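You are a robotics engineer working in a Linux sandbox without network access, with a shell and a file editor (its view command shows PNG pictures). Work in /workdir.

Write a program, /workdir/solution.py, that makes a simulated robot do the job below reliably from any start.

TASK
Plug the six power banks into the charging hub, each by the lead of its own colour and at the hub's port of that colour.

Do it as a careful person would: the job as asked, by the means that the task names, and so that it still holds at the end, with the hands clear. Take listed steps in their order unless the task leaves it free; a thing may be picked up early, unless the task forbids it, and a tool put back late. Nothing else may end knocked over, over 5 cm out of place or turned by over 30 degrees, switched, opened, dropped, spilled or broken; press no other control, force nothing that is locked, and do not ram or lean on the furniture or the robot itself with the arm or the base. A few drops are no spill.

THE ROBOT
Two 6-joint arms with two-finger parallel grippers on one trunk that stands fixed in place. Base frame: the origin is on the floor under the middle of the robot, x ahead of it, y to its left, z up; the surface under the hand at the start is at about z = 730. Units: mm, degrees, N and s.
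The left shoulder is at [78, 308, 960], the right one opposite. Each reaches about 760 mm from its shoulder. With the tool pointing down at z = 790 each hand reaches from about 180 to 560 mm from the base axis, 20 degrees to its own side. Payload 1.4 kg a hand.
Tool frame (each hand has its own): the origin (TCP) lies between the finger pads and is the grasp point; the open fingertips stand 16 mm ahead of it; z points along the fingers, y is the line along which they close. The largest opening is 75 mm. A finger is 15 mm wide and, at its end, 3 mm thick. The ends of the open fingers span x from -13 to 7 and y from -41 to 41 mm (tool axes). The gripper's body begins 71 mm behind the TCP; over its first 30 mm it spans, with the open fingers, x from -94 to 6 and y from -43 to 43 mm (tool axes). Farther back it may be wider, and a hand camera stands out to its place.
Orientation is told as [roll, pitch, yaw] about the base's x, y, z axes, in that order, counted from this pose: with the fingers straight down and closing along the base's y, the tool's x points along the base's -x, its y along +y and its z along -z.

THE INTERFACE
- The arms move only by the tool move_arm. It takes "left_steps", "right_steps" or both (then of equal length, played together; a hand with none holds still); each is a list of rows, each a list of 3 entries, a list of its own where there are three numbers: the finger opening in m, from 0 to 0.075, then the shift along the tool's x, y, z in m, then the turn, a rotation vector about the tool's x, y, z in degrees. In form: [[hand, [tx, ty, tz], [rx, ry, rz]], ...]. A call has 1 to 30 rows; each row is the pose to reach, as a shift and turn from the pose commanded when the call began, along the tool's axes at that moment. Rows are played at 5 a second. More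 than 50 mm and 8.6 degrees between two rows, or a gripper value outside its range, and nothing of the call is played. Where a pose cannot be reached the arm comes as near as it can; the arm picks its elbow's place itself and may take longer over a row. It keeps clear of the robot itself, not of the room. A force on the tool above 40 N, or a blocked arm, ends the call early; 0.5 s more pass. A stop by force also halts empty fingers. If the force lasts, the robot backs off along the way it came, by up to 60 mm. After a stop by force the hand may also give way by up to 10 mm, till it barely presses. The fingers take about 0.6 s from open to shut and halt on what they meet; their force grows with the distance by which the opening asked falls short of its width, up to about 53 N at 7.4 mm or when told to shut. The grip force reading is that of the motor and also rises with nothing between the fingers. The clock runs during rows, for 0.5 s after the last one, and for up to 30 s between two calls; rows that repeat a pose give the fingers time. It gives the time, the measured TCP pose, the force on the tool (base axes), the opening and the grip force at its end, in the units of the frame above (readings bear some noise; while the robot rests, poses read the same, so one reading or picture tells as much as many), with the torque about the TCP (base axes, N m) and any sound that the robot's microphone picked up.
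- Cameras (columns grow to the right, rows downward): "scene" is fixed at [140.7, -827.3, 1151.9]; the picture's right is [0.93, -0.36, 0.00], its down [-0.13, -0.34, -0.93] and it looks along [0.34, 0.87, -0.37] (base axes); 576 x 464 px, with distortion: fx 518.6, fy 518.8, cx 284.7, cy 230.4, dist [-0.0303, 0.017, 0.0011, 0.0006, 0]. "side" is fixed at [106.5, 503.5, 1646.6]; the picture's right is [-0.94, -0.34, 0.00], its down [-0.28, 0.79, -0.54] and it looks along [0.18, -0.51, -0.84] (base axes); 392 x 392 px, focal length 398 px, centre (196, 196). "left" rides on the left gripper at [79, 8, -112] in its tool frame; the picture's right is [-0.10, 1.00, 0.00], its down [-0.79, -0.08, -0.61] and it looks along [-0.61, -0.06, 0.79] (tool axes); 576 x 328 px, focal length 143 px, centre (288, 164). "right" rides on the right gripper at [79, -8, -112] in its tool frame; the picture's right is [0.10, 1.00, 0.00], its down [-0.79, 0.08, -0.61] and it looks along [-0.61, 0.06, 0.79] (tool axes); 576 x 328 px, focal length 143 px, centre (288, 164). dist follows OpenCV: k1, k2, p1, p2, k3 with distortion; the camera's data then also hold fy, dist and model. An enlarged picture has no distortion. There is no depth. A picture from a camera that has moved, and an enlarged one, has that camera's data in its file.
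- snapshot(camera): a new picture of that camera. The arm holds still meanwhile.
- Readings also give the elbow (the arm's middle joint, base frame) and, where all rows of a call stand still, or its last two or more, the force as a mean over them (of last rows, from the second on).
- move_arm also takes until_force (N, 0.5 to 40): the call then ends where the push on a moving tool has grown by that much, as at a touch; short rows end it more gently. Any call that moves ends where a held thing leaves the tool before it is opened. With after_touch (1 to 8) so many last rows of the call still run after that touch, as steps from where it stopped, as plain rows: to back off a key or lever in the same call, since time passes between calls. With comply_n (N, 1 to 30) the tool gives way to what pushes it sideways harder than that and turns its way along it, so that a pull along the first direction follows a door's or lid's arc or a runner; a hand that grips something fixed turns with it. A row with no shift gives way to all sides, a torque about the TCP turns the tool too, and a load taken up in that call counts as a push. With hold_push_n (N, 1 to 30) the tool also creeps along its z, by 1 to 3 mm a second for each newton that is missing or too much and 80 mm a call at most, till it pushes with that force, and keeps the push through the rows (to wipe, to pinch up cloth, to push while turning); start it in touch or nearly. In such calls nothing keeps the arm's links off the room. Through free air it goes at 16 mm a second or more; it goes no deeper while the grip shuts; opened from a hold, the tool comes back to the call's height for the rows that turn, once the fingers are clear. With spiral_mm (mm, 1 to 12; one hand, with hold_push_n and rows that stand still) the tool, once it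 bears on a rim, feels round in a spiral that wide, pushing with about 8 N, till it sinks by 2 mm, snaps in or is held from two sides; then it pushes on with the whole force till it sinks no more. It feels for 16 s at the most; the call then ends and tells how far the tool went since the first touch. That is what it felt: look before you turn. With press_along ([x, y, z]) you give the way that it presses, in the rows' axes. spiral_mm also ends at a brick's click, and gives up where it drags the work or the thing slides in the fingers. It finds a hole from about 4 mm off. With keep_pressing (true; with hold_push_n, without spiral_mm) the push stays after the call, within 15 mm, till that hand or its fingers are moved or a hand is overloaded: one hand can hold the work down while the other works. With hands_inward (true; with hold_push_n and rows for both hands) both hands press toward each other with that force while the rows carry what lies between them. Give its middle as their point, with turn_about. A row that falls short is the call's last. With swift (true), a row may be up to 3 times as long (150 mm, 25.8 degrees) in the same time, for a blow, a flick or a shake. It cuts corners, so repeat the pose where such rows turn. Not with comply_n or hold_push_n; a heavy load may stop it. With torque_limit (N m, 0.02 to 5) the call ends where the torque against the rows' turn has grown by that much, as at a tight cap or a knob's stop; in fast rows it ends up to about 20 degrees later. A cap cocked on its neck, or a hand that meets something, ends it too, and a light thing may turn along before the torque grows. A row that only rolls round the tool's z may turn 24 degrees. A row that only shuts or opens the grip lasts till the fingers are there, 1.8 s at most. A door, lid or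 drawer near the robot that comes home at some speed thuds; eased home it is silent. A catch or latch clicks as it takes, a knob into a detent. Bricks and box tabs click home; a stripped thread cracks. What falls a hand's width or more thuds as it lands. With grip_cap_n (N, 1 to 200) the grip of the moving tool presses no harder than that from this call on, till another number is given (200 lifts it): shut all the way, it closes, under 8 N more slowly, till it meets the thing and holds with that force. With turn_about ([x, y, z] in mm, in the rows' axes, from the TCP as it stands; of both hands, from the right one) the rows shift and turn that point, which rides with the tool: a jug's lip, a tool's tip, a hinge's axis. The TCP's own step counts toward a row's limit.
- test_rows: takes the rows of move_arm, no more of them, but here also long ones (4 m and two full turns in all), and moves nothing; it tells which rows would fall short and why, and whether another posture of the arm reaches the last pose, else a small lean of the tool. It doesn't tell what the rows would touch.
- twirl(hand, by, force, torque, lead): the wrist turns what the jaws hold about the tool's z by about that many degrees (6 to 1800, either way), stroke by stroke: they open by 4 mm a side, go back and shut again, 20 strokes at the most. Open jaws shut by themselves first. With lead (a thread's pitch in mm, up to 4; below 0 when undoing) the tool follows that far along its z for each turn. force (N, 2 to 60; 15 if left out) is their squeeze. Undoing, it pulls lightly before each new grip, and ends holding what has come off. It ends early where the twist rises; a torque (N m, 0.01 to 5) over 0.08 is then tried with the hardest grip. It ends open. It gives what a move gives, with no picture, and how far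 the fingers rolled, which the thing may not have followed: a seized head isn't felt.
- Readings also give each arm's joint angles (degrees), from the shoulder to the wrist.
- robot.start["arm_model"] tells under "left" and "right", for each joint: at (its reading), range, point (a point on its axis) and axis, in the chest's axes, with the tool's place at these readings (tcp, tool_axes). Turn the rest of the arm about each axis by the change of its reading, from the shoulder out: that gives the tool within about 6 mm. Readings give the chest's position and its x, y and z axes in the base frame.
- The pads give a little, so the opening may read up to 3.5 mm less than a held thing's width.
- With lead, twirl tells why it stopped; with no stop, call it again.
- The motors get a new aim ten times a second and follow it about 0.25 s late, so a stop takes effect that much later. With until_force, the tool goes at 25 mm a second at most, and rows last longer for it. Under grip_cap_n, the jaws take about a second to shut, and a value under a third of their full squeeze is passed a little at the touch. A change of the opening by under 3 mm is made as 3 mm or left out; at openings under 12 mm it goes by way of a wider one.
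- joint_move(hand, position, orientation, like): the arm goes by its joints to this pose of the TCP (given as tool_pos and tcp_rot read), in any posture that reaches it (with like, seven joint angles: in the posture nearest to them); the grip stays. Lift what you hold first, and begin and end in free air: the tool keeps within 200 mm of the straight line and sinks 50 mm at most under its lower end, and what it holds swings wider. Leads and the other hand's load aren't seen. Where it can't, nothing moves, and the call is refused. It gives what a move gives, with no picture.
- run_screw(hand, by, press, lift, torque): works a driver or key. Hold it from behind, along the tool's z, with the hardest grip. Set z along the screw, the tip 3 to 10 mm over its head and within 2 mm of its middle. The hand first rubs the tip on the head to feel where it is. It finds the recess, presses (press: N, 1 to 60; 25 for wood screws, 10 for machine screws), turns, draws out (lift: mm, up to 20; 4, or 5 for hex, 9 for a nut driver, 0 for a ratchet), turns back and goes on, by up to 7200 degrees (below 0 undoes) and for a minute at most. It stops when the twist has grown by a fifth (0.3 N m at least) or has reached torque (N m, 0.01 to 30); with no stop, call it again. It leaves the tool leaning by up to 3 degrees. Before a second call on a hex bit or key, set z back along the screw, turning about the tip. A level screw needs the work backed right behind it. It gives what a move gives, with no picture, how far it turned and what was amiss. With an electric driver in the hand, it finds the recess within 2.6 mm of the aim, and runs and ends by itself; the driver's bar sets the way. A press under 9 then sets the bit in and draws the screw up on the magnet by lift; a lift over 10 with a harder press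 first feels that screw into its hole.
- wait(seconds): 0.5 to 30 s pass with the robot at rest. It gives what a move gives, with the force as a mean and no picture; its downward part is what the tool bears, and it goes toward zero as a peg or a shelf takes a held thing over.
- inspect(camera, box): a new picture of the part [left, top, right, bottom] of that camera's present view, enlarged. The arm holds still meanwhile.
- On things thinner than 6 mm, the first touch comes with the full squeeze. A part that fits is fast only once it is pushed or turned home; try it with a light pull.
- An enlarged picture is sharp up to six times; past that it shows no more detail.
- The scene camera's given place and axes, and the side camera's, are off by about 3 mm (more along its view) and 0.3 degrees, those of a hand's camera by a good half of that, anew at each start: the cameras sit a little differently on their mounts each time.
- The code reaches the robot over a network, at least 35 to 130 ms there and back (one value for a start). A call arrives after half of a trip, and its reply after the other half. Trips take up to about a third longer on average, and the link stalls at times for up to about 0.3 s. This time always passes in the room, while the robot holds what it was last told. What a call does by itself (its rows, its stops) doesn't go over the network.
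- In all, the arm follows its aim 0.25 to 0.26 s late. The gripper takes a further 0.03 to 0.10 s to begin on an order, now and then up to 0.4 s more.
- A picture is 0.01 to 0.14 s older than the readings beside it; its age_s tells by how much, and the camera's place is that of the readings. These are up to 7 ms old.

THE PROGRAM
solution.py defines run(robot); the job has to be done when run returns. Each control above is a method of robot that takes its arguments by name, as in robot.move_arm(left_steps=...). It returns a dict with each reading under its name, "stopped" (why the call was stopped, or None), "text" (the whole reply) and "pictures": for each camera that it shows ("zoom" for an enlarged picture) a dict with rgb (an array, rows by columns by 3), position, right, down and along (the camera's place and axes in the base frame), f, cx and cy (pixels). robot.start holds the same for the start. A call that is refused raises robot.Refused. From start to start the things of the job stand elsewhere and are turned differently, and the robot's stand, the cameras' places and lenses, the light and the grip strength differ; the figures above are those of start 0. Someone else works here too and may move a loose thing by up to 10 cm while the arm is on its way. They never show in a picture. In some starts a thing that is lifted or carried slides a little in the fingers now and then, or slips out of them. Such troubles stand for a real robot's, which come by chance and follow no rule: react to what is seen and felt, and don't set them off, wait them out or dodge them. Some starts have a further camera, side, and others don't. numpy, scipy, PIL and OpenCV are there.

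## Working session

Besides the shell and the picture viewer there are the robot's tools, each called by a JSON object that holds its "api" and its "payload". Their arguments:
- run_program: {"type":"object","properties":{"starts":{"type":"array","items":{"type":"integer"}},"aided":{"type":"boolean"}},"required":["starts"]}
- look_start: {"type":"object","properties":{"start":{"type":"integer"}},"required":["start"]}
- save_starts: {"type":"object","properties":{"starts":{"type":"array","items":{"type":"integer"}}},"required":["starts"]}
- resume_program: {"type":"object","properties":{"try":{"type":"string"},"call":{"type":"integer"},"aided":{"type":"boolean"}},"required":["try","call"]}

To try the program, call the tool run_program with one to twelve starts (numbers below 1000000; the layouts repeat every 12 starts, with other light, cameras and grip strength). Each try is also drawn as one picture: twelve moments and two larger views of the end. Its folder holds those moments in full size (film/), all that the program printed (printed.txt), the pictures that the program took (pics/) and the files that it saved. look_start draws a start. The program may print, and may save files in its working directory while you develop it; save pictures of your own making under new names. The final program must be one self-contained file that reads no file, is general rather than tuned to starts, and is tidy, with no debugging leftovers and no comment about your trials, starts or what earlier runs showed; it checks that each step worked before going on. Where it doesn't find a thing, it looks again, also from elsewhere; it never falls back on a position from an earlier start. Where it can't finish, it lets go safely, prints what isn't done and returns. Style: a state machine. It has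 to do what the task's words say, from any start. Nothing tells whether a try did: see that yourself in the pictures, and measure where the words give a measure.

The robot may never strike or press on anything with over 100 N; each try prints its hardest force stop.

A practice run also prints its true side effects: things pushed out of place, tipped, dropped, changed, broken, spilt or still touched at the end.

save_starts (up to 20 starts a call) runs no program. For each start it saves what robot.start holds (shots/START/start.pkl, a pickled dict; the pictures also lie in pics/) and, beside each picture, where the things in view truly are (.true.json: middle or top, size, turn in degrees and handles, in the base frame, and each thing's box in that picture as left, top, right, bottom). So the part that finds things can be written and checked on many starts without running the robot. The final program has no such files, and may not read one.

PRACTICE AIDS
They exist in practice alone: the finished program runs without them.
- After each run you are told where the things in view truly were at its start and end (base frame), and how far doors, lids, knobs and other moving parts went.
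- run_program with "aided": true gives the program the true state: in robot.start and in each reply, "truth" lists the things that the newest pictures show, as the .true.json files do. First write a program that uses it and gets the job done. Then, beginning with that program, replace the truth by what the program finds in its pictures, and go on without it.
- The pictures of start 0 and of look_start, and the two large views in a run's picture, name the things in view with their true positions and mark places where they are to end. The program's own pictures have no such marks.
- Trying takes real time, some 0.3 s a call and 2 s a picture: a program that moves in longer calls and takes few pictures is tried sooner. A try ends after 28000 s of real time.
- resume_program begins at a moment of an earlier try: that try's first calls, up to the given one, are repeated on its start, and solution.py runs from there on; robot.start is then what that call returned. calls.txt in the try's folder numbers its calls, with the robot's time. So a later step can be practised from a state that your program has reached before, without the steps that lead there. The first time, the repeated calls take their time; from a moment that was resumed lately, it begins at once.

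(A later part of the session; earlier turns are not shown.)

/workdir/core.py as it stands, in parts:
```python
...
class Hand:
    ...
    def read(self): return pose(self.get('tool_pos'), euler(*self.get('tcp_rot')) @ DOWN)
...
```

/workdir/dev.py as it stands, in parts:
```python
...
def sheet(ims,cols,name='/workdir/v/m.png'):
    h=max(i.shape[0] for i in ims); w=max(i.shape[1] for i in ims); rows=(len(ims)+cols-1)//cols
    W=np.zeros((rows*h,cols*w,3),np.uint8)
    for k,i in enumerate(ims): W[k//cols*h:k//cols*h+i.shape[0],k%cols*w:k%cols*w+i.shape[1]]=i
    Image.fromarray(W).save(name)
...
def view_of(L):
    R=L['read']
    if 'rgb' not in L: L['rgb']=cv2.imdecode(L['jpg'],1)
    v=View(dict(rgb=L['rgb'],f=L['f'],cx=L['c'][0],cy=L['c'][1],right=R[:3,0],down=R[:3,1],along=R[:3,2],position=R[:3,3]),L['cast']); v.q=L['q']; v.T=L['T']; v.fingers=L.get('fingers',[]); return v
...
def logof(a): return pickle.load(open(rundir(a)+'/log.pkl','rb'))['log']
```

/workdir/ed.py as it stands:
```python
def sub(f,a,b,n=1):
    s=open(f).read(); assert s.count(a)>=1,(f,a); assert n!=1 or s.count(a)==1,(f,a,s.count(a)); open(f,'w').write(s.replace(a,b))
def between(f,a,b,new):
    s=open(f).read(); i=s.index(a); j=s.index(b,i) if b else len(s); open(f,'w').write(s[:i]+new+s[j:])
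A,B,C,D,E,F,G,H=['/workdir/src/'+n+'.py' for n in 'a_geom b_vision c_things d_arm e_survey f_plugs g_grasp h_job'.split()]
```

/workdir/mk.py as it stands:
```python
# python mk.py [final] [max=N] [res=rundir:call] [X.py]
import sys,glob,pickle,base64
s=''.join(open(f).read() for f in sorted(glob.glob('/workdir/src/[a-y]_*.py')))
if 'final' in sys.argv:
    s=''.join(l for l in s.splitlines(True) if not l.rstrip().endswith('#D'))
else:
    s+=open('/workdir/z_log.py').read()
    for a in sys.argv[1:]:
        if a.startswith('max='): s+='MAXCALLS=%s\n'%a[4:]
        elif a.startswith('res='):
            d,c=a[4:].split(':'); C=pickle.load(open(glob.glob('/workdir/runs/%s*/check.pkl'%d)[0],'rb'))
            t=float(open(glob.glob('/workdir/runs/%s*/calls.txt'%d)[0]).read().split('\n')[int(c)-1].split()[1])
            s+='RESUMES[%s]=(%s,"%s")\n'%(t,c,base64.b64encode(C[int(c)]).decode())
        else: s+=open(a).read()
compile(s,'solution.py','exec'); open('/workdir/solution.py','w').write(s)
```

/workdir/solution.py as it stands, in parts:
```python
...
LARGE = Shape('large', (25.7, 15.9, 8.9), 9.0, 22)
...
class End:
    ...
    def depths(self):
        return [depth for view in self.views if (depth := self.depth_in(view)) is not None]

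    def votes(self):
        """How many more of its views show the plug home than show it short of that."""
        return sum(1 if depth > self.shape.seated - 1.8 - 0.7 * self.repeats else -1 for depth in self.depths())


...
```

```bash
cd /workdir && cat runs/051_start43/out.txt | cut -c1-250 | head -20
```

```text
> trace green large plug @720 0s
  burdens gL:0/110 gS:0/110
  hoist right [-176.7 -251.5] [-289.5 -65.0] [-270.0 -60.0] cost 2.6 hook 0 [-139.9 -241.3] hang 222 yaw -56>-59 spot 33 #1
  pinch 3.1 [-2.1 1.4 0.0] 1 [-8.0 0.4 7.4]
  pulled 3.1
> scan  @736 1004s
choose g gL(-121,-221,-51):0.0 gS(-143,-249,-51):-0.0
> study green large plug @742 1009s
  study [-121.8 -221.5 4.6] [-3.7 -0.1 -53.0] 1.45 #7
  grasp left firm tilt 30 play 14 sweep 0 cost 0.0 snag 0 shove 0 
  lying 0.90 [1.5 -1.5 0.9] 5.5 [-1.6 -0.5 -52.9] corner [1.2 3.3 56.5] #9
  err [-0.0 0.2 1.5]
  lying 0.89 [-0.2 -0.5 -0.7] 4.8 [-1.4 -0.2 -52.8] corner [-4.7 0.2 2.3] #10
  lying 0.89 [-0.5 0.3 -0.2] 4.6 [-1.3 0.0 -52.7] corner [-1.8 0.0 2.1] #11
  gap 14.6 [3.4 -2.4 2.2]
> offer  @758 1028s
MAXCALLS
real 130s cpu 4s calls 761 sim 1032
```

```bash
cd /workdir
cp -r src src_052; python mk.py max=1700
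```

```text
(no output)
```

{"api": "run_program", "payload": {"starts": [47,48,49,50,51,52]}}

```text
start 47: the program ran to its end; ended at 1017 s after 755 calls; force stops 0; side effects: none; picture: runs/052_start47/film.png
truly, at the start (base frame, mm): orange lead middle [303.0, 241.0, 733.0]; orange large plug middle [430.0, 239.0, 735.0], turned -84.0 degrees; orange small plug middle [418.0, 274.0, 734.0], turned -88.0 degrees; red lead middle [346.0, 214.0, 733.0]; red large plug middle [464.0, 187.0, 734.0], turned -118.0 degrees; red small plug middle [450.0, 144.0, 734.0], turned -114.0 degrees; blue lead middle [335.0, 51.0, 733.0]; blue large plug middle [455.0, 54.0, 734.0], turned -73.0 degrees; blue small plug middle [452.0, 101.0, 734.0], turned -79.0 degrees; yellow lead middle [296.0, -5.0, 733.0]; yellow large plug middle [419.0, -32.0, 734.0], turned -108.0 degrees; yellow small plug middle [401.0, -63.0, 734.0], turned -105.0 degrees; purple lead middle [354.0, -189.0, 732.0]; purple large plug middle [473.0, -155.0, 734.0], turned -64.0 degrees; purple small plug middle [454.0, -116.0, 734.0], turned -64.0 degrees; green lead middle [349.0, -286.0, 732.0]
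truly, at the end (base frame, mm): orange lead middle [410.0, -155.0, 747.0]; orange large plug middle [518.0, -90.0, 764.0], turned -90.0 degrees; orange small plug middle [517.0, -220.0, 764.0], turned -90.0 degrees; red lead middle [434.0, 141.0, 747.0]; red large plug middle [517.0, 18.0, 764.0], turned -90.0 degrees; red small plug middle [517.0, 265.0, 764.0], turned -90.0 degrees; blue lead middle [435.0, -63.0, 746.0]; blue large plug middle [517.0, 54.0, 764.0], turned -90.0 degrees; blue small plug middle [517.0, -174.0, 764.0], turned -91.0 degrees; yellow lead middle [427.0, 61.0, 748.0]; yellow large plug middle [517.0, -54.0, 764.0], turned -90.0 degrees; yellow small plug middle [517.0, 175.0, 764.0], turned -90.0 degrees; purple lead middle [429.0, -133.0, 745.0]; purple large plug middle [518.0, -18.0, 764.0], turned -90.0 degrees; purple small plug middle [518.0, -264.0, 764.0], turned -90.0 degrees; green lead middle [407.0, 156.0, 748.0]
All six banks are plugged into the hub.

start 48: the program ran to its end; ended at 1184 s after 1061 calls; force stops 0; side effects: none; picture: runs/052_start48/film.png
truly, at the start (base frame, mm): orange lead middle [355.0, 100.0, 732.0]; orange large plug middle [474.0, 134.0, 734.0], turned -64.0 degrees; orange small plug middle [455.0, 173.0, 734.0], turned -64.0 degrees; red lead middle [349.0, 65.0, 732.0]; red large plug middle [472.0, 85.0, 734.0], turned -91.0 degrees; red small plug middle [471.0, 41.0, 734.0], turned -91.0 degrees; blue lead middle [361.0, 6.0, 732.0]; blue large plug middle [473.0, -48.0, 734.0], turned -105.0 degrees; blue small plug middle [484.0, -5.0, 734.0], turned -105.0 degrees; yellow lead middle [329.0, -140.0, 732.0]; yellow large plug middle [453.0, -140.0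, 734.0], turned -100.0 degrees; yellow small plug middle [445.0, -183.0, 734.0], turned -100.0 degrees; purple lead middle [292.0, -216.0, 732.0]; purple large plug middle [400.0, -277.0, 734.0], turned -109.0 degrees; purple small plug middle [414.0, -236.0, 734.0], turned -109.0 degrees; green lead middle [317.0, -361.0, 732.0]
truly, at the end (base frame, mm): orange lead middle [409.0, -253.0, 747.0]; orange large plug middle [517.0, -190.0, 764.0], turned -90.0 degrees; orange small plug middle [517.0, -320.0, 764.0], turned -90.0 degrees; red lead middle [435.0, 42.0, 746.0]; red large plug middle [518.0, -82.0, 764.0], turned -90.0 degrees; red small plug middle [517.0, 165.0, 764.0], turned -90.0 degrees; blue lead middle [437.0, -146.0, 753.0]; blue large plug middle [517.0, -46.0, 764.0], turned -90.0 degrees; blue small plug middle [518.0, -275.0, 764.0], turned -91.0 degrees; yellow lead middle [424.0, -35.0, 747.0]; yellow large plug middle [517.0, -154.0, 764.0], turned -90.0 degrees; yellow small plug middle [517.0, 75.0, 764.0], turned -90.0 degrees; purple lead middle [433.0, -241.0, 747.0]; purple large plug middle [518.0, -118.0, 764.0], turned -90.0 degrees; purple small plug middle [518.0, -365.0, 764.0], turned -90.0 degrees; green lead middle [409.0, 47.0, 749.0]
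blue small plug: the fingers shut to 0 mm on its cable
All six banks are plugged into the hub.

start 49: the program ran to its end; ended at 989 s after 761 calls; force stops 0; side effects: none; picture: runs/052_start49/film.png
truly, at the start (base frame, mm): orange lead middle [297.0, 267.0, 733.0]; orange large plug middle [415.0, 303.0, 734.0], turned -70.0 degrees; orange small plug middle [397.0, 340.0, 734.0], turned -62.0 degrees; red lead middle [343.0, 228.0, 733.0]; red large plug middle [471.0, 245.0, 734.0], turned -92.0 degrees; red small plug middle [458.0, 201.0, 734.0], turned -86.0 degrees; blue lead middle [347.0, 136.0, 732.0]; blue large plug middle [455.0, 75.0, 734.0], turned -109.0 degrees; blue small plug middle [469.0, 117.0, 734.0], turned -109.0 degrees; yellow lead middle [372.0, 26.0, 732.0]; yellow large plug middle [495.0, 11.0, 734.0], turned -107.0 degrees; yellow small plug middle [482.0, -31.0, 734.0], turned -107.0 degrees; purple lead middle [321.0, -157.0, 732.0]; purple large plug middle [444.0, -140.0, 734.0], turned -72.0 degrees; purple small plug middle [430.0, -98.0, 734.0], turned -72.0 degrees; green lead middle [270.0, -236.0, 732.0]
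truly, at the end (base frame, mm): orange lead middle [409.0, -103.0, 746.0]; orange large plug middle [518.0, -40.0, 764.0], turned -90.0 degrees; orange small plug middle [517.0, -170.0, 763.0], turned -90.0 degrees; red lead middle [435.0, 192.0, 744.0]; red large plug middle [517.0, 68.0, 764.0], turned -90.0 degrees; red small plug middle [517.0, 315.0, 764.0], turned -90.0 degrees; blue lead middle [429.0, -9.0, 745.0]; blue large plug middle [517.0, 104.0, 764.0], turned -90.0 degrees; blue small plug middle [517.0, -125.0, 764.0], turned -91.0 degrees; yellow lead middle [427.0, 110.0, 745.0]; yellow large plug middle [517.0, -4.0, 764.0], turned -90.0 degrees; yellow small plug middle [517.0, 225.0, 764.0], turned -90.0 degrees; purple lead middle [429.0, -87.0, 747.0]; purple large plug middle [517.0, 32.0, 764.0], turned -90.0 degrees; purple small plug middle [518.0, -215.0, 764.0], turned -91.0 degrees; green lead middle [432.0, 161.0, 760.0]
green large plug: it is not where it was seen
green large plug: it is not where it was seen
All six banks are plugged into the hub.

start 50: the program ran to its end; ended at 764 s after 613 calls; force stops 0; side effects: none; picture: runs/052_start50/film.png
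truly, at the start (base frame, mm): orange lead middle [251.0, 190.0, 732.0]; orange large plug middle [371.0, 160.0, 734.0], turned -93.0 degrees; orange small plug middle [374.0, 204.0, 734.0], turned -93.0 degrees; red lead middle [350.0, 86.0, 732.0]; red large plug middle [458.0, 147.0, 734.0], turned -71.0 degrees; red small plug middle [473.0, 106.0, 734.0], turned -71.0 degrees; blue lead middle [317.0, -45.0, 733.0]; blue large plug middle [438.0, -20.0, 735.0], turned -63.0 degrees; blue small plug middle [422.0, 23.0, 735.0], turned -70.0 degrees; yellow lead middle [381.0, -15.0, 733.0]; yellow large plug middle [504.0, 2.0, 734.0], turned -91.0 degrees; yellow small plug middle [502.0, -42.0, 734.0], turned -91.0 degrees; purple lead middle [287.0, -131.0, 733.0]; purple large plug middle [387.0, -205.0, 734.0], turned -119.0 degrees; purple small plug middle [405.0, -165.0, 734.0], turned -116.0 degrees; green lead middle [308.0, -302.0, 732.0]
truly, at the end (base frame, mm): orange lead middle [409.0, -203.0, 747.0]; orange large plug middle [518.0, -140.0, 764.0], turned -90.0 degrees; orange small plug middle [517.0, -270.0, 764.0], turned -90.0 degrees; red lead middle [433.0, 91.0, 748.0]; red large plug middle [518.0, -32.0, 764.0], turned -90.0 degrees; red small plug middle [517.0, 215.0, 764.0], turned -90.0 degrees; blue lead middle [428.0, -111.0, 747.0]; blue large plug middle [518.0, 4.0, 764.0], turned -90.0 degrees; blue small plug middle [518.0, -225.0, 764.0], turned -90.0 degrees; yellow lead middle [429.0, 11.0, 746.0]; yellow large plug middle [518.0, -104.0, 764.0], turned -90.0 degrees; yellow small plug middle [518.0, 125.0, 764.0], turned -90.0 degrees; purple lead middle [435.0, -191.0, 746.0]; purple large plug middle [518.0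, -68.0, 764.0], turned -90.0 degrees; purple small plug middle [517.0, -315.0, 764.0], turned -90.0 degrees; green lead middle [409.0, 102.0, 747.0]
All six banks are plugged into the hub.

start 51: the program ran to its end; ended at 853 s after 654 calls; force stops 0; side effects: none; picture: runs/052_start51/film.png
truly, at the start (base frame, mm): orange lead middle [291.0, 216.0, 732.0]; orange large plug middle [412.0, 243.0, 734.0], turned -67.0 degrees; orange small plug middle [395.0, 283.0, 734.0], turned -67.0 degrees; red lead middle [358.0, 222.0, 734.0]; red large plug middle [483.0, 196.0, 734.0], turned -129.0 degrees; red small plug middle [455.0, 162.0, 734.0], turned -129.0 degrees; blue lead middle [380.0, 39.0, 732.0]; blue large plug middle [504.0, 32.0, 734.0], turned -83.0 degrees; blue small plug middle [498.0, 76.0, 734.0], turned -83.0 degrees; yellow lead middle [373.0, -65.0, 732.0]; yellow large plug middle [486.0, -12.0, 734.0], turned -75.0 degrees; yellow small plug middle [497.0, -55.0, 734.0], turned -75.0 degrees; purple lead middle [313.0, -164.0, 734.0]; purple large plug middle [440.0, -161.0, 735.0], turned -77.0 degrees; purple small plug middle [422.0, -108.0, 734.0], turned -81.0 degrees; green lead middle [353.0, -189.0, 733.0]
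truly, at the end (base frame, mm): orange lead middle [410.0, -153.0, 747.0]; orange large plug middle [517.0, -90.0, 764.0], turned -90.0 degrees; orange small plug middle [517.0, -221.0, 764.0], turned -90.0 degrees; red lead middle [435.0, 143.0, 748.0]; red large plug middle [518.0, 18.0, 764.0], turned -90.0 degrees; red small plug middle [517.0, 265.0, 764.0], turned -90.0 degrees; blue lead middle [428.0, -62.0, 746.0]; blue large plug middle [517.0, 54.0, 763.0], turned -90.0 degrees; blue small plug middle [517.0, -175.0, 764.0], turned -90.0 degrees; yellow lead middle [428.0, 59.0, 744.0]; yellow large plug middle [518.0, -54.0, 764.0], turned -90.0 degrees; yellow small plug middle [517.0, 175.0, 764.0], turned -90.0 degrees; purple lead middle [435.0, -142.0, 747.0]; purple large plug middle [518.0, -18.0, 764.0], turned -90.0 degrees; purple small plug middle [517.0, -265.0, 764.0], turned -90.0 degrees; green lead middle [409.0, 150.0, 747.0]
All six banks are plugged into the hub.

start 52: the program ran to its end; ended at 876 s after 649 calls; force stops 0; side effects: none; picture: runs/052_start52/film.png
truly, at the start (base frame, mm): orange lead middle [296.0, 288.0, 732.0]; orange large plug middle [400.0, 220.0, 734.0], turned -113.0 degrees; orange small plug middle [417.0, 261.0, 734.0], turned -113.0 degrees; red lead middle [271.0, 121.0, 732.0]; red large plug middle [393.0, 144.0, 734.0], turned -90.0 degrees; red small plug middle [393.0, 100.0, 734.0], turned -90.0 degrees; blue lead middle [382.0, 77.0, 734.0]; blue large plug middle [499.0, 113.0, 734.0], turned -62.0 degrees; blue small plug middle [479.0, 152.0, 734.0], turned -62.0 degrees; yellow lead middle [357.0, 9.0, 732.0]; yellow large plug middle [478.0, -16.0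, 734.0], turned -112.0 degrees; yellow small plug middle [462.0, -56.0, 734.0], turned -112.0 degrees; purple lead middle [334.0, -215.0, 732.0]; purple large plug middle [449.0, -183.0, 734.0], turned -69.0 degrees; purple small plug middle [436.0, -139.0, 734.0], turned -59.0 degrees; green lead middle [286.0, -306.0, 732.0]
truly, at the end (base frame, mm): orange lead middle [410.0, -153.0, 746.0]; orange large plug middle [517.0, -90.0, 764.0], turned -90.0 degrees; orange small plug middle [517.0, -220.0, 764.0], turned -90.0 degrees; red lead middle [434.0, 142.0, 747.0]; red large plug middle [518.0, 18.0, 764.0], turned -90.0 degrees; red small plug middle [517.0, 265.0, 764.0], turned -90.0 degrees; blue lead middle [434.0, -61.0, 746.0]; blue large plug middle [517.0, 53.0, 764.0], turned -88.0 degrees; blue small plug middle [518.0, -175.0, 764.0], turned -90.0 degrees; yellow lead middle [428.0, 59.0, 745.0]; yellow large plug middle [517.0, -54.0, 764.0], turned -90.0 degrees; yellow small plug middle [517.0, 175.0, 764.0], turned -90.0 degrees; purple lead middle [435.0, -140.0, 747.0]; purple large plug middle [518.0, -18.0, 764.0], turned -90.0 degrees; purple small plug middle [518.0, -265.0, 764.0], turned -90.0 degrees; green lead middle [409.0, 152.0, 746.0]
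All six banks are plugged into the hub.
```

```bash
cd /workdir; for s in 47 48 49 50 51 52; do python e20.py 052_start$s | grep -v "choose" | cut -c1-200; done
```

```text
== 52_start47

byporg
@36 bS trace HOIST L src(-75,54) at(-290,19) to(-290,20) c3.2 h214 y33>14#17 p2.3
@58 bS (-78,82,11) t1.26#21 R firm ly2x0.89#24 g11.3 go1 !snap F21>6.9
@89 bL (-93,40,40) t1.56#33 R firm ly2x0.88#36 g14.8 go1 !snap F22>8.4
poryg
@134 pL trace HOIST R src(-58,-155) at(-261,-228) to(-310,-80) c2.6 h222 y18>-29#51 p2.9
@154 pL (-138,-206,-34) t1.40#55 R firm ly2x0.91#58 g14.8 go2 !snap F22>9.3
@186 pS (-111,-170,-63) t1.35#68 R firm ly2x0.89#71 g11.3 go1 F21>1.3 go2 !snap F21>6.7
oryg
@246 oL trace HOIST L src(-78,144) at(-278,244) to(-310,220) c3.6 h222 y-16>-14#93 p3.2
rygo
@281 rL (-99,198,-14) t1.43#103 L firm ly2x0.93#106 g14.8 go1 !snap F22>8.7
@311 rS (-94,129,70) t1.54#115 hook37
@314 rS trace L src(-94,129) at(-111,84) by(-10,-39) c-3.3#117 p3.2
@330 rS (-100,98,79) t1.50#121 R firm drop ly2x0.86#126 g11.3
@355 rS (-66,101,56) t1.47#129 L firm ly2x0.86#132 g11.3 go1 !snap F21>7.5
ygo
@400 yS trace L src(-133,-70) at(-179,-57) by(-68,18) c-2.9#147 p3.2
@416 yL (-138,-22,-22) t1.51#151 L firm ly6x0.86#158 g14.8 BAD
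@447 yS (-187,-82,-38) t1.36#163 L firm ly3x0.86#167 g11.3 go6 !snap F21>7.4
@489 yL (-144,-3,-83) t1.49#181 L firm ly2x0.91#184 g14.8 go1 !snap F22>7.6 F22>7.7
og
@535 oL (-137,246,45) t1.42#200 L firm sn17 ly2x0.84#203 g14.8 go4 !snap F22>9.1
@572 oS (-119,245,68) t1.43#215 L firm drop ly2x0.83#220 g11.3
@596 oS (-144,191,75) t1.41#223 R firm ly2x0.82#226 g11.3 go3 !snap F21>7.6
@631 gL trace HOIST R src(-59,-265) at(-272,-321) to(-290,-200) c4.5 h222 y24>59#237 p3.2
@650 gL (-182,4,56) t1.49#241 R firm co1.0 ly2x0.92#244 g14.8 go1 !snap F22>8.5
@681 gS (-114,-32,-39) t1.41#253 L firm co3.9 sn20 ly3x0.86#257 g11.3 go4 !snap F21>7.9
review rS0.8 gS-0.2 yS0.3 gL0.8 bL0.1 rL0.1 pL0.1 yL-0.4 oL0.6 bS0.0 oS1.3 pS2.3
> finish  @753 1014s
real 2138s cpu 99s calls 755 sim 1017
== 52_start48

brypgo
@35 bS trace HOIST L src(-46,94) at(-252,96) to(-310,20) c3.0 h246 y66>14#17 p3.0
@55 bS trace HOIST L src(-59,142) at(-216,24) to(-310,100) c1.0 h214 y0>0#21 p3.2
rypbgo
@87 rL (-109,128,-1) t1.56#31 R firm ly2x0.91#34 g14.8 go1 !snap F22>8.7
@117 rS (-84,81,54) t1.50#43 R firm drop ly2x0.83#48 g11.2
@142 rS (-82,137,58) t1.55#51 L firm ly2x0.89#54 g11.2 go1 !snap F21>7.0
ypbgo
@186 yS (-84,-83,-10) t1.57#69 R firm ly2x0.86#72 g11.2 go1 !snap F21>6.5
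@216 yL (-77,-37,-31) t1.52#81 R firm ly2x0.84#84 g14.8 go3 !snap F22>8.8
pbgo
@262 pL (-129,-177,-20) t1.34#101 R firm ly3x0.89#105 g14.8 go2 !snap F22>8.5
@296 pS (-107,-136,-73) t1.31#115 R firm ly2x0.86#118 g11.2 go1 !snap F21>8.2
bgo
@338 bS trace HOIST L src(-120,3) at(-310,-0) to(-290,40) c5.5 h214 y25>59#133 p0.0 p0.0 T:the fingers shut to 0 mm on its 
bgo
@456 bS trace HOIST L src(-126,4) at(-298,-10) to(-310,40) c5.7 h198 y87>59#143 p3.0
@612 bL (-190,168,-125) t1.05#147 L firm co1.4 sn22 ly2x0.60#150 g14.8 BAD
@636 bL (-186,127,63) t1.20#155 R firm ly2x0.86#158 g14.8 go2 !snap F22>9.5
@669 bS (-155,198,46) t1.25#168 R firm sw30 co3.3 ly3x0.78#172 g11.2 go4 !snap F21>7.6
og
@721 oS (-76,274,25) t1.51#190 L firm drop ly2x0.86#195 g11.2
@746 oL trace HOIST L src(-79,215) at(-278,159) to(-310,100) c2.2 h222 y-11>45#198 p2.7
@764 oL (-129,230,40) t1.46#202 R firm ly2x0.86#205 g14.8 go3 !snap F22>8.6
@800 oS (-167,220,88) t1.39#216 R firm ly2x0.84#219 g11.2 go2 !snap F21>7.1
@833 gL (-93,-232,3) t1.12#229 awk4.9
@836 gL trace HOIST R src(-93,-232) at(-308,-256) to(-310,-260) c4.6 h206 y-37>0#231 p2.7
@870 gL (-102,-198,12) t1.21#235 awk11.3
@873 gL trace HOIST R src(-102,-198) at(-306,-264) to(-310,-140) c4.3 h214 y-1>-29#237 p3.2
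@891 gL trace HOIST R src(-113,-251) at(-312,-143) to(-290,-60) c3.7 h230 y-31>-59#241 p3.2
@909 gL (-148,-206,-54) t1.30#245 R firm ly2x0.91#248 g14.8 go1 !snap F22>8.2
@940 gS (-172,-234,-66) t1.43#257 R firm co1.0 ly2x0.79#260 g11.2 go1 !snap F21>6.9
review pS1.8 oS0.5 bS0.8 oL-0.2 yL-0.2 pL0.3 rL-0.4 bL-0.4 gL0.0 yS-0.2 gS0.3 rS-3.0 ly2x0.79#260 g11.2 F21>6.9
review rS-1.2 gS0.5 yS0.0 gL-0.1 bL-1.1 rL-0.4 pL-0.9 yL-0.4 oL-0.2 bS1.0 oS0.3 pS2.8
> finish  @1059 1181s
real 2734s cpu 152s calls 1061 sim 1184
== 52_start49

brypgo
@36 bS trace HOIST L src(-61,66) at(-280,109) to(-310,100) c0.1 h222 y-9>0#17 p2.4
@54 bL (-84,82,1) t1.23#21 L firm ly2x0.86#24 g14.6 go2 !snap F22>8.4
@86 bS (-81,138,0) t1.17#34 L firm sw30 co4.2 ly2x0.75#37 g11.2 go2 !snap F21>6.7
rypgo
@133 rL trace HOIST L src(-60,195) at(-298,189) to(-310,100) c1.9 h238 y-5>14#53 p3.0
@152 rL (-93,167,10) t1.47#57 L firm ly2x0.87#60 g14.6 go1 !snap F22>9.1
@182 rS (-70,109,58) t1.48#69 L firm ly2x0.89#72 g11.2 go3 !snap F21>7.1
ypgo
@230 yS trace HOIST L src(-48,-81) at(-258,-17) to(-310,-80) c2.7 h222 y-1>45#89 p2.6
@249 yL (-139,85,37) t1.45#93 L firm ly2x0.81#96 g14.6 go2 !snap F22>9.5
@281 yS (-112,45,55) t1.11#106 L firm ly2x0.84#109 g11.2 BAD
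@304 yS (-72,115,43) t1.22#114 L firm ly2x0.81#117 g11.2 go1 !snap F21>6.9
pgo
@349 pL (-86,-190,19) t1.18#132 R firm ly2x0.91#135 g14.6 go2 !snap F22>8.0 F22>7.8
@384 pS (-86,-145,-55) t1.23#146 awk16.7
@387 pS trace R src(-86,-145) at(-171,-2) by(-18,68) c3.4#148 p2.6
@403 pS (-116,-97,-77) t1.01#152 L firm sw40 co6.7 sh7 drop ly6x0.78#161 g11.2
@438 pS (-70,-103,-46) t1.44#164 R firm ly4x0.89#169 g11.2 go4 !snap F21>7.0
go
@493 gS (-134,-283,12) t1.34#187 R firm drop ly3x0.89#193 g11.2
@519 gS (-151,-115,44) t1.50#196 L firm ly2x0.92#199 g11.2 go2 !snap F21>7.7
@553 gL (-118,-165,-82) t1.20#209 L firm co4.4 sn37 sh19 ly1x0.32#211 T:it is not where it was seen 
@566 gL (-118,-165,-83) t1.19#214 L firm co3.8 sn35 sh16 ly1x0.31#216 T:it is not where it was seen 
@579 gL (-118,-166,-83) t1.19#219 awk3.7
@582 gL trace L src(-118,-166) at(-124,-110) by(-74,42) c0.2#221 p0.8 p3.2
@602 gL (-138,-150,-63) t1.48#225 L firm co1.1 ly2x0.67#228 g14.6 go2 !snap F22>9.0
@638 oL (-123,243,35) t1.42#238 L firm ly2x0.88#241 g14.6 go3s !snap F22>8.6
@672 oS (-132,245,78) t1.32#252 L firm drop ly2x0.86#257 g11.2
@697 oS (-205,164,87) t1.47#260 R firm ly2x0.86#263 g11.2 go2 !snap F21>8.5
review pS2.1 oS0.0 bS0.3 oL0.1 yL-0.2 pL0.1 rL-1.0 bL-0.8 gL-0.8 yS-0.2 gS1.0 rS-0.2
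> finish  @759 986s
real 2133s cpu 71s calls 761 sim 989
== 52_start50

pbyrog
@36 pL (-143,-155,-29) t1.30#17 R firm ly2x0.88#20 g14.8 go1 !snap F22>9.0
@67 pS (-116,-118,-77) t1.35#29 R firm ly2x0.81#32 g11.0 go2 !snap F21>6.3
byrog
@113 bS trace HOIST L src(-28,8) at(-250,37) to(-310,80) c2.7 h222 y-2>14#48 p2.3
yborg
@147 yL (-112,168,16) t1.44#58 R firm co4.6 ly2x0.88#61 g14.8 go1 !snap F22>7.5 F22>7.6
@182 yS (-92,93,55) t1.57#71 L firm ly2x0.78#74 g11.4 go1 !snap F21>7.3
brog
@227 bS (-177,82,38) t1.42#89 R firm co1.0 ly2x0.83#92 g11.0 go3 !snap F21>7.5
@262 bL (-127,-1,76) t1.40#103 R firm sn7 ly3x0.88#107 g14.8 go1 !snap F22>8.4
org
@308 oL (-158,211,-4) t1.45#122 L firm drop ly2x0.91#127 g14.8
@333 oL (-176,199,-8) t1.51#130 R firm ly2x0.88#133 g14.8 go1 !snap F22>9.3
@365 oS (-149,236,78) t1.43#142 R firm ly2x0.89#145 g11.0 go2 !snap F21>6.3
rg
@413 rL trace HOIST L src(-84,190) at(-275,86) to(-310,240) c1.1 h222 y29>0#161 p3.4
@432 rL (-89,279,-0) t1.52#165 L firm ly2x0.89#168 g14.8 go1 !snap F22>8.4
@462 rS (-86,197,57) t1.48#177 L firm ly2x0.81#180 g11.4 go2 !snap F21>8.4
@495 gL (-98,-244,-7) t1.50#190 R firm co1.4 sn8 ly2x0.91#193 g14.8 go1 !snap F22>9.1
@526 gS (-105,-256,-66) t1.54#202 R firm drop ly2x0.92#207 g11.0
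@551 gS (-197,-80,-70) t1.54#210 L firm ly2x0.86#213 g11.4 go1 !snap F21>6.6
review rS0.0 gS1.0 yS0.8 gL0.6 bL-0.0 rL-0.2 pL0.3 yL-0.2 oL-0.2 bS0.8 oS0.0 pS1.8
> finish  @611 761s
real 1554s cpu 59s calls 613 sim 764
== 52_start51

ypbrgo
@36 yS (-33,-54,14) t1.43#17 R firm sn17 drop ly2x0.85#22 g11.2
@62 yL (-44,-10,-2) t1.59#25 R firm ly2x0.73#28 g14.7 go1 !snap F22>8.6
@94 yS (-90,86,59) t1.12#37 L firm ly2x0.83#40 g11.2 go1 !snap F21>6.5
pbrgo
@138 pL trace HOIST R src(-108,-108) at(-312,-188) to(-310,-100) c0.8 h222 y10>0#55 p2.5
@158 pS (-101,-47,8) t1.13#59 R firm ly2x0.89#62 g11.2 go2 !snap F21>6.7
@190 pL (-79,-117,54) t1.45#72 R firm ly2x0.74#75 g14.7 go1 !snap F22>8.2 F22>8.3
brgo
@236 bL trace HOIST R src(-27,33) at(-244,31) to(-330,80) c2.0 h222 y14>-45#91 p3.2
@255 bS (-144,-49,-38) t1.16#95 R firm ly2x0.83#98 g11.2 go1 !snap F21>7.1
@285 bL (-153,-108,104) t1.31#107 R firm ly2x0.91#110 g14.7 go5 !snap F22>8.0 F22>8.0
rgo
@339 rS (-74,162,-38) t1.30#130 awk7.3
@343 rS trace HOIST L src(-74,162) at(-262,254) to(-310,280) c2.6 h222 y-33>-29#132 p2.2
@361 rL (-102,220,-47) t1.50#136 L firm ly3x0.81#140 g14.8 go1 !snap F22>7.7 F22>7.8
@395 rS (-116,134,42) t1.48#150 L firm co1.0 ly2x0.89#153 g11.3 go2 !snap F21>7.1
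go
@441 gL (-106,-205,-21) t1.30#169 awk5.3
@445 gL trace HOIST R src(-106,-205) at(-319,-140) to(-330,-40) c3.3 h214 y-30>-45#171 p2.9
@463 gL (-141,-155,-45) t1.47#175 L firm ly2x0.73#178 g14.8 go1 !snap F22>7.9 F22>8.0
@498 gS (-164,-197,-75) t1.47#188 L firm ly2x0.89#191 g11.2 go1 !snap F21>7.8
@529 oL (-118,244,22) t1.37#200 L firm co1.0 ly2x0.90#203 g14.7 go1 !snap F22>8.9
@559 oS (-132,252,76) t1.43#212 L firm drop ly2x0.83#217 g11.2
@583 oS (-175,196,74) t1.43#220 R firm ly2x0.83#223 g11.3 go1 !snap F21>7.0
review pS1.3 oS0.5 bS0.0 oL0.6 yL-0.7 pL0.3 rL-0.4 bL-1.2 gL0.0 yS0.0 gS0.0 rS0.8
> finish  @652 850s
real 1771s cpu 69s calls 654 sim 852
== 52_start52

brypgo
@36 bL trace HOIST L src(-32,111) at(-221,26) to(-310,60) c2.3 h214 y44>0#17 p3.2
@54 bS (-101,86,2) t1.22#21 R firm ly2x0.86#24 g11.2 go1 !snap F21>7.6
@85 bL (-110,25,68) t1.33#33 R firm ly2x0.76#36 g14.8 go2 !snap F22>8.4
rypog
@133 rS (-136,101,0) t1.55#52 L firm ly2x0.89#55 g11.2 go3 !snap F21>7.3
@168 rL (-121,141,-68) t1.42#66 L firm ly2x0.88#69 g14.8 go1 !snap F22>9.4
ypgo
@212 yS trace HOIST R src(-67,-58) at(-270,35) to(-290,40) c2.3 h222 y-12>-59#84 p3.2
@232 yL (-138,-130,-54) t1.61#88 R firm sn7 ly2x0.86#91 g15.0 go3 !snap F22>8.8
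@267 yS (-186,-160,-62) t1.58#102 L firm sn10 ly2x0.81#105 g11.2 go1 !snap F21>7.2
pgo
@314 pS (-93,-139,32) t1.15#120 awk4.5
@318 pS trace HOIST R src(-93,-139) at(-287,-253) to(-290,-100) c2.6 h222 y19>-29#122 p2.2
@340 pL (-108,-222,-29) t1.34#126 R firm ly2x0.81#129 g14.8 go2 !snap F22>8.0 F22>8.1
@374 pS (-82,-182,-54) t1.28#140 R firm ly2x0.89#143 g11.2 go2 !snap F21>7.4
og
@420 oL (-130,221,-24) t1.52#159 L firm co1.1 ly2x0.89#162 g14.8 go4 !snap F22>9.4
@457 oS (-108,243,63) t1.43#174 L firm drop ly2x0.86#179 g11.2
@481 oS (-149,194,75) t1.39#182 R firm ly2x0.83#185 g11.2 go3 !snap F21>7.6
@516 gL (-138,-254,16) t1.23#196 R firm co1.0 ly2x0.90#199 g14.6 go2 !snap F22>8.8
@548 gS (-116,-254,-68) t1.43#209 R firm drop ly2x0.89#214 g11.2
@572 gS (-147,-193,-76) t1.41#217 L firm ly5x0.89#223 g11.2 go1 !snap F21>7.5
review rS0.8 gS0.5 yS0.3 gL0.6 bL-1.6 rL0.3 pL-0.1 yL-0.4 oL-0.4 bS0.5 oS0.3 pS1.3
> finish  @647 872s
real 1791s cpu 62s calls 649 sim 876
```

View /workdir/runs/052_start49/film.png

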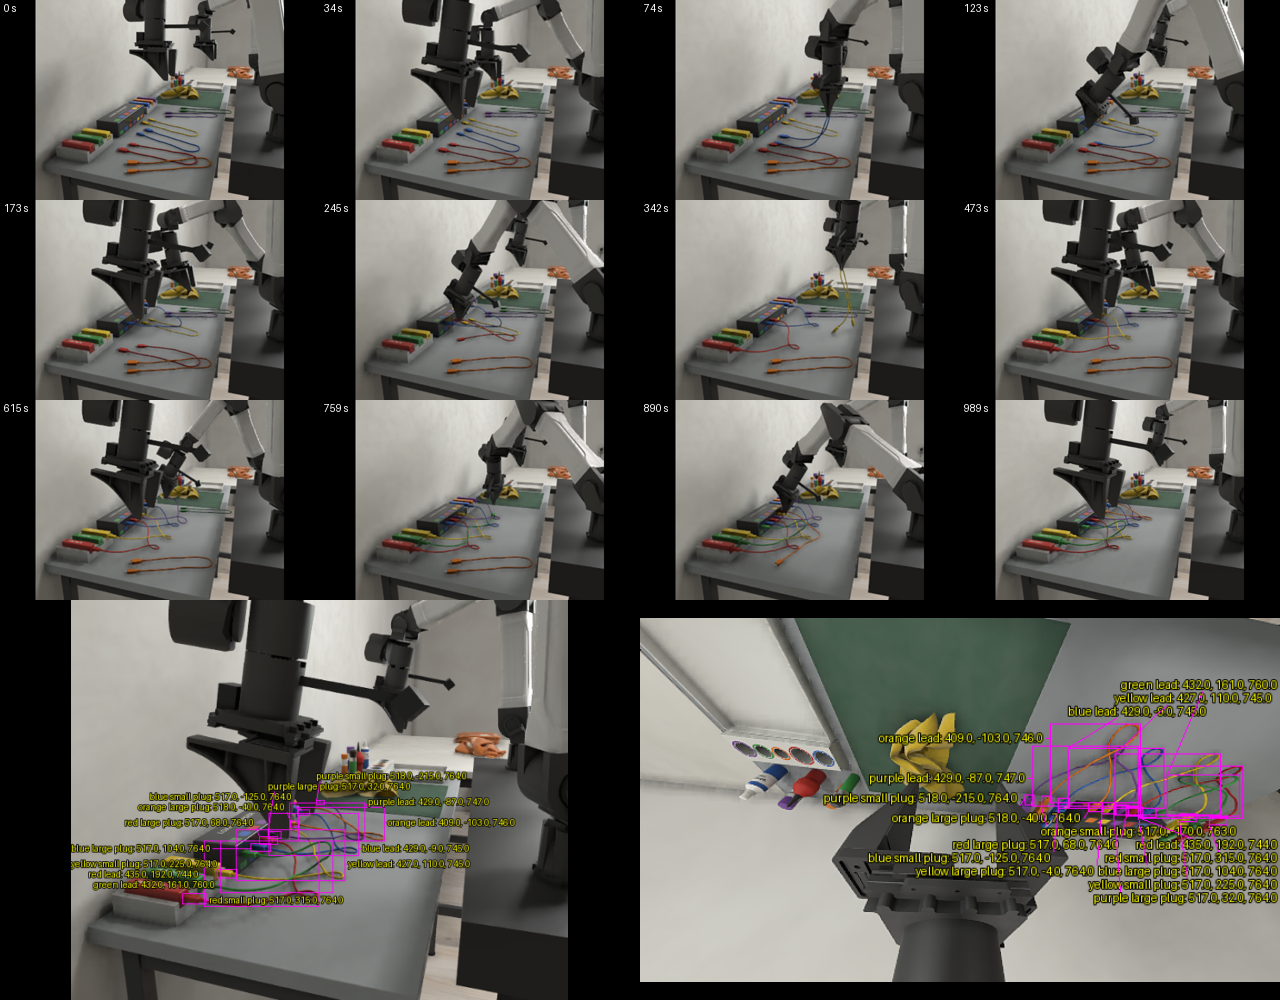

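```bash
cd /workdir && cat > e58.py <<'E'
# e58.py RUN.. : last review picture over the green ports
from dev import *
ims=[]
for r in sys.argv[1:]:
    L=logof(r)
    for y in (90,220):
        V=[l for l in L if l['tag']=='review' and abs(l['f']-429)<10]
        V=V[-12:]
        l=min(V,key=lambda l:abs(abs(l['T'][1,3]-y)-40)); im=view_of(l).rgb[::-1,::-1].copy()
        cv2.putText(im,r,(2,14),0,.5,(255,255,255)); ims.append(im)
sheet(ims,2)
E
python e58.py 052_start49 052_start52
```

```text
(no output)
```

View /workdir/v/m.png

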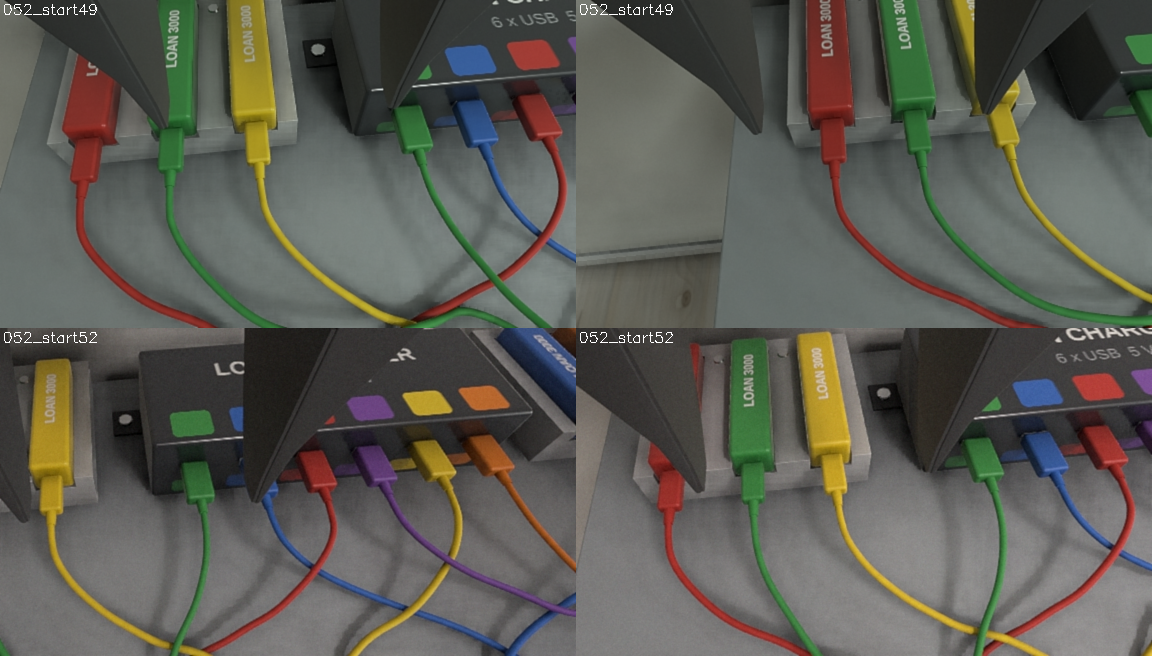

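```bash
cd /workdir && cat > ed51.py <<'E'
from ed import *
sub(H,'''        return sum(1 if depth > self.shape.seated - 1.8 - 0.7 * self.repeats else -1 for depth in self.depths())
''','''        allowed = (1.4 if self.shape is LARGE else 1.8) + 0.7 * self.repeats
        return sum(1 if depth > self.shape.seated - allowed else -1 for depth in self.depths())
''')
E
python ed51.py; python dry.py | tail -1; python mk.py final; wc solution.py; awk 'length>125' solution.py | wc -l; awk 'length>130 {print FILENAME": "FNR": "length}' solution.py; grep -n "dbg\|LOG\|checkpoint\|open(\|pickle\|traceback\|#D\|start [0-9]\|run [0-9]" solution.py; sed -n 1,40p solution.py; grep -n "#" solution.py | grep -v "^.*# ----" | cut -c1-170
```

```text
{'scan': 15, 'choose': 14, 'study': 10, 'T: it is not where it was seen': 1, 'recover': 11, 'trace': 11, 'pinch': 10, 'T: its cable is not where it w': 8, 'hover': 2, 'descend': 2, 'take': 2, 'lift': 2, 'pull': 2, 'T: its cable slipped out of th': 2, 'shift': 1}
  2008  13393 104997 solution.py
3
solution.py: 1489: 135
"""Plugs six power banks into the charging hub, each by the lead of its colour and at the port of its colour.

Job, at the end of this file, is the state machine. Its states follow each other like this:

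    survey > scan > choose > study > hover > descend > take > lift > offer > align > push > release > scan
    a plug that is hidden, or whose lead lies under another:   trace > pinch > pull > scan
    a plug that is out of reach, or sits badly in the hand:    lift or offer > shift > scan
    a plug that misses its port:                               align or push > withdraw > offer
    when all are in, or one is in doubt:                       review > regrip > push, and at last finish
    after any step that did not work:                          recover > scan

Everything is found in the pictures of the two hand cameras. Units are mm, degrees and N.
"""
from itertools import permutations, product

import cv2
import numpy as np
from numpy.linalg import inv, norm
from scipy.optimize import least_squares
from scipy.spatial import KDTree
from scipy.spatial.transform import Rotation


# ---------------------------------------------------------------- poses

def turn(vector):
    return Rotation.from_rotvec(vector, degrees=True).as_matrix()


def turn_of(T):
    return Rotation.from_matrix(T[:3, :3]).as_rotvec(degrees=True)


def euler(roll=0.0, pitch=0.0, yaw=0.0):
    return Rotation.from_euler('xyz', [roll, pitch, yaw], degrees=True).as_matrix()


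def angles(T):
    return Rotation.from_matrix(T[:3, :3]).as_euler('xyz', degrees=True)

119:BARE, UNSEEN = -1, -2  # the kinds of pixels that show no colour
344:# The station's frame has its origin on the table under the middle of the hub's front, x into the hub, z up.
348:LEG = 222.0  # a loose lead lies as a U; this far its plugs are from the bend
425:STIFFNESS = np.radians([80, 80, 80, 10, 10, 10])  # N m for each degree that a joint lags its aim
429:TRUNK_EDGE = np.array([160.0, 845.0])  # x and z of the upper front edge of the plate that the arms stand on
430:CORNER = np.array([7.0, 0, 16])  # the lowest place of the fingertips, with the tool tilted forward
697:SHOWN = 0.45  # the share of its outline by which a plug counts as seen
892:TILTS = (30.0, 41.0)  # of the fingers on a plug; the second one is for a port at the limit of the arm's reach
982:    CENTRED = pose([-6, 0, 0])  # puts the middle of the fingertips on the spot, rather than their corner
1103:MOST_SETBACKS = 14  # after so many with one plug, it is left as it is
1104:PATIENCE = 60  # after so many in all, the job is
1105:AWKWARD = 5.0  # the cost of a grasp above which the plug is first tugged into the open
1106:EMPTY = -99.0  # the depth that stands for a port with nothing in it
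```

```bash
cd /workdir && cat > lint.py <<'E'
import ast,builtins,re,collections
s=open('solution.py').read(); t=ast.parse(s)
words=collections.Counter(re.findall(r'[A-Za-z_]\w*',re.sub(r'""".*?"""','',s,flags=re.S)))
for n in ast.walk(t):
    if isinstance(n,(ast.FunctionDef,ast.ClassDef)) and words[n.name]<2 and not n.name.startswith('__'): print('unused def',n.name)
    if isinstance(n,(ast.Import,ast.ImportFrom)):
        for a in n.names:
            if words[a.asname or a.name]<2: print('unused import',a.name)
    if isinstance(n,ast.FunctionDef):
        st={x.id for x in ast.walk(n) if isinstance(x,ast.Name) and isinstance(x.ctx,ast.Store)}|{a.arg for a in n.args.args}
        ld={x.id for x in ast.walk(n) if isinstance(x,ast.Name) and isinstance(x.ctx,ast.Load)}
        for v in st-ld-{'_','self'}: print('unused local',n.name,v)
for n in t.body:
    if isinstance(n,ast.Assign):
        for x in ast.walk(n):
            if isinstance(x,ast.Name) and isinstance(x.ctx,ast.Store) and words[x.id]<2: print('unused const',x.id)
attrs_st={x.attr for x in ast.walk(t) if isinstance(x,ast.Attribute) and isinstance(x.ctx,ast.Store)}
attrs_ld={x.attr for x in ast.walk(t) if isinstance(x,ast.Attribute) and isinstance(x.ctx,ast.Load)}
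print('attrs never read',attrs_st-attrs_ld)
defined={x.id for x in ast.walk(t) if isinstance(x,ast.Name) and isinstance(x.ctx,ast.Store)}|{x.arg for x in ast.walk(t) if isinstance(x,ast.arg)}|{x.name for x in ast.walk(t) if isinstance(x,(ast.FunctionDef,ast.ClassDef))}|{a.asname or a.name for x in ast.walk(t) if isinstance(x,(ast.Import,ast.ImportFrom)) for a in x.names}|{x.name for x in ast.walk(t) if isinstance(x,ast.ExceptHandler)}
print('undefined',{x.id for x in ast.walk(t) if isinstance(x,ast.Name)}-defined-set(dir(builtins)))
E
python lint.py
```

```text
unused local path arm
unused local tip_offset ok
attrs never read {'part'}
undefined set()
```

```bash
cd /workdir && cat src/e_survey.py; grep -n "\.part\b" src/*.py dev.py; awk 'length>122 {print FNR": "$0}' solution.py
```

```text
class Station:
    """Finds the hub and the banks, and by them the offsets of the arms' joints."""

    def __init__(self, arms):
        self.arms = arms
        self.sightings = []
        self.hub_colours = None
        self.bank_ports = {}

    def parts(self, outs=None):
        """The parts of the hub and of the banks. outs tells for a bank's colour how far it is out of its rack."""
        return hub_parts(self.hub_colours) + [part for colour, slot in self.bank_ports.items() for part
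                                              in bank_parts(colour, pose([0, slot, 0]) @ drawn((outs or {}).get(colour, 0)))]

    def sight(self, arm, view):
        """Finds the hub in a view, and keeps the place of its labels there for the calibration."""
        score, T, labels = match_labels(view)
        colours = self.hub_colours or [labels.get(k, labels.get(k + 6, [None]))[0] for k in range(6)]
        missing = set(range(6)) - set(colours)
        if score < 6 or len(missing) > 1 or len(missing) != colours.count(None):
            return False
        colours = [missing.pop() if colour is None else int(colour) for colour in colours]
        marks, pixels = LABELS[list(labels)], np.array([pixel for _, pixel in labels.values()])

        def swung(x):
            return pose(x[:3] + T[:3, 3], turn(x[3:]) @ T[:3, :3])

        T = view.T = swung(least_squares(lambda x: np.r_[(view.project(marks, swung(x)) - pixels).ravel(), x / 10],
                                         np.zeros(6), loss='soft_l1').x)
        fit = Fit([view], hub_parts(colours), lambda x, _: T @ inv(swung(x)), [4, 4, 4, 1, 1, 1], (3, 2, 1, 0.7))
        if fit.matched < 250:
            return False
        view.T = swung(fit.x)
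        if self.hub_colours is None:
            self.hub_colours = colours
            rough = view.read @ inv(view.T)
            for each in self.arms:
                each.station = pose([*rough[:2, 3], each.station[2, 3]], euler(yaw=angles(rough)[2]))
        self.sightings.append((arm, view, marks, view.project(marks)))
        self.calibrate()
        return True

    def calibrate(self):
        def misfit(x):
            for arm, offsets in zip(self.arms, x[4:].reshape(2, 6)):
                arm.station = pose(x[:3], euler(yaw=x[3]))
                arm.offsets = arm.usual_offsets = offsets
            seen = [(view.project(marks, arm.correction(view.q) @ view.read) - pixels).ravel() * 200 / view.f
                    for arm, view, marks, pixels in self.sightings]
            return np.concatenate(seen + [x[4:] / 2, [(x[2] - TABLE_LEVEL) / 3]])

        left, right = self.arms
        guess = np.r_[left.station[:3, 3], angles(left.station)[2], left.usual_offsets, right.usual_offsets]
        misfit(least_squares(misfit, guess, loss='soft_l1').x)

    def sight_banks(self, view):
        """Finds the banks in a view. Each one that shows gives the place of the port of its colour."""
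        for slot in BANK_PORTS:
            kinds = view.kinds_at([[(0, slot + y, z) for y in (-8, -4, 0, 4, 8)] for z in (26, 39, 42)])
            votes = np.bincount(kinds[kinds >= 0], minlength=len(COLOURS))
            colour = int(votes.argmax())
            if votes.max() >= 9 and colour not in self.bank_ports:
                fit = Fit([view], bank_parts(colour, pose([0, slot, 0])), lambda x, _: pose(x), [2, 2, 1], (4, 2, 1, 0.7))
                if fit.matched >= 30:
                    self.bank_ports[colour] = slot

    def drawn_out(self, views, colour):
        """How far these views show a bank drawn out of its rack, which a pull on its lead does."""
        def fitted(view, out):
            start = pose([0, self.bank_ports[colour], 0]) @ drawn(out)
            fit = Fit([view], bank_parts(colour, start), lambda x, _: start @ pose(x[:3], euler(yaw=x[3])) @ inv(start),
                      [3, 1.5, 0.7, 1], (3, 1.5, 0.7, 0.7))
            return fit.matched - out / 3, out - fit.x[0]

        found = [max(fitted(view, out) for out in range(0, 86, 5)) for view in views]
        dbg('  bank', COLOURS[colour], np.array(found).ravel())  #D
        out = np.median([out for matched, out in found if matched >= 15] or [0])
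        return out if out > 3 else 0.0
src/b_vision.py:175:        self.view, self.part, self.sought = view, part, len(found) - 0.7 * (hidden[:, span] & ~found).sum()
279:             hidden = cv2.remap(view.foreign(part.colour), across.astype(np.float32), None, cv2.INTER_NEAREST)[:, mid + 1] > 0
552:         self.take(self.robot.joint_move(hand=self.side, position=goal[:3, 3].tolist(), like=np.insert(self.q, 2, 0).tolist(),
624:                                               in bank_parts(colour, pose([0, slot, 0]) @ drawn((outs or {}).get(colour, 0)))]
881:             T, share = self.fit(view, self.T @ pose(shift, euler(roll, pitch)), known, spread, (4, 2.5, 1.5, 0.8, 0.5), 0.09)
1093:         costs = (plan.at(landings, crowding) + astray(landings) / 6 + norm(ways, axis=1) / 80 - 4 * gain / norm(ways, axis=1)
1159:         return (any(end.under or abs(angles(end.plug.T)[2]) > 115 or abs(turning(end.line)) > 300 for end in ends if end.plug)
1372:             return max(dragged, default=0) + 40 * (each.colour != end.colour) + 90 * (not each.plug) + 60 * (len(each.line) < 80)
1464:         self.arm.move(*[self.arm.within_reach(rise @ between(start, goal, share)) for share in (0.25, 0.85)], goal, pace=25)
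1489:             (product(range(-16, 17, 8), range(-12, 13, 6), [0]),), (product((-6, 0, 6), (-5, 0, 5), (5, 11)), [8], (-65, -30, 30, 65))]
1523:                                          if other.shape is SMALL and other.pushed and 0 < norm(other.port - end.port) < 100})
1717:             strands = [strand for strand in plan.strands(tug.end.colour, abreast) if norm((strand - tug.spot)[:3, 3]) < 18]
1915:         """Takes the plug back from its port, to offer it again. An arm that has to stretch soon leaves it to the other."""
```

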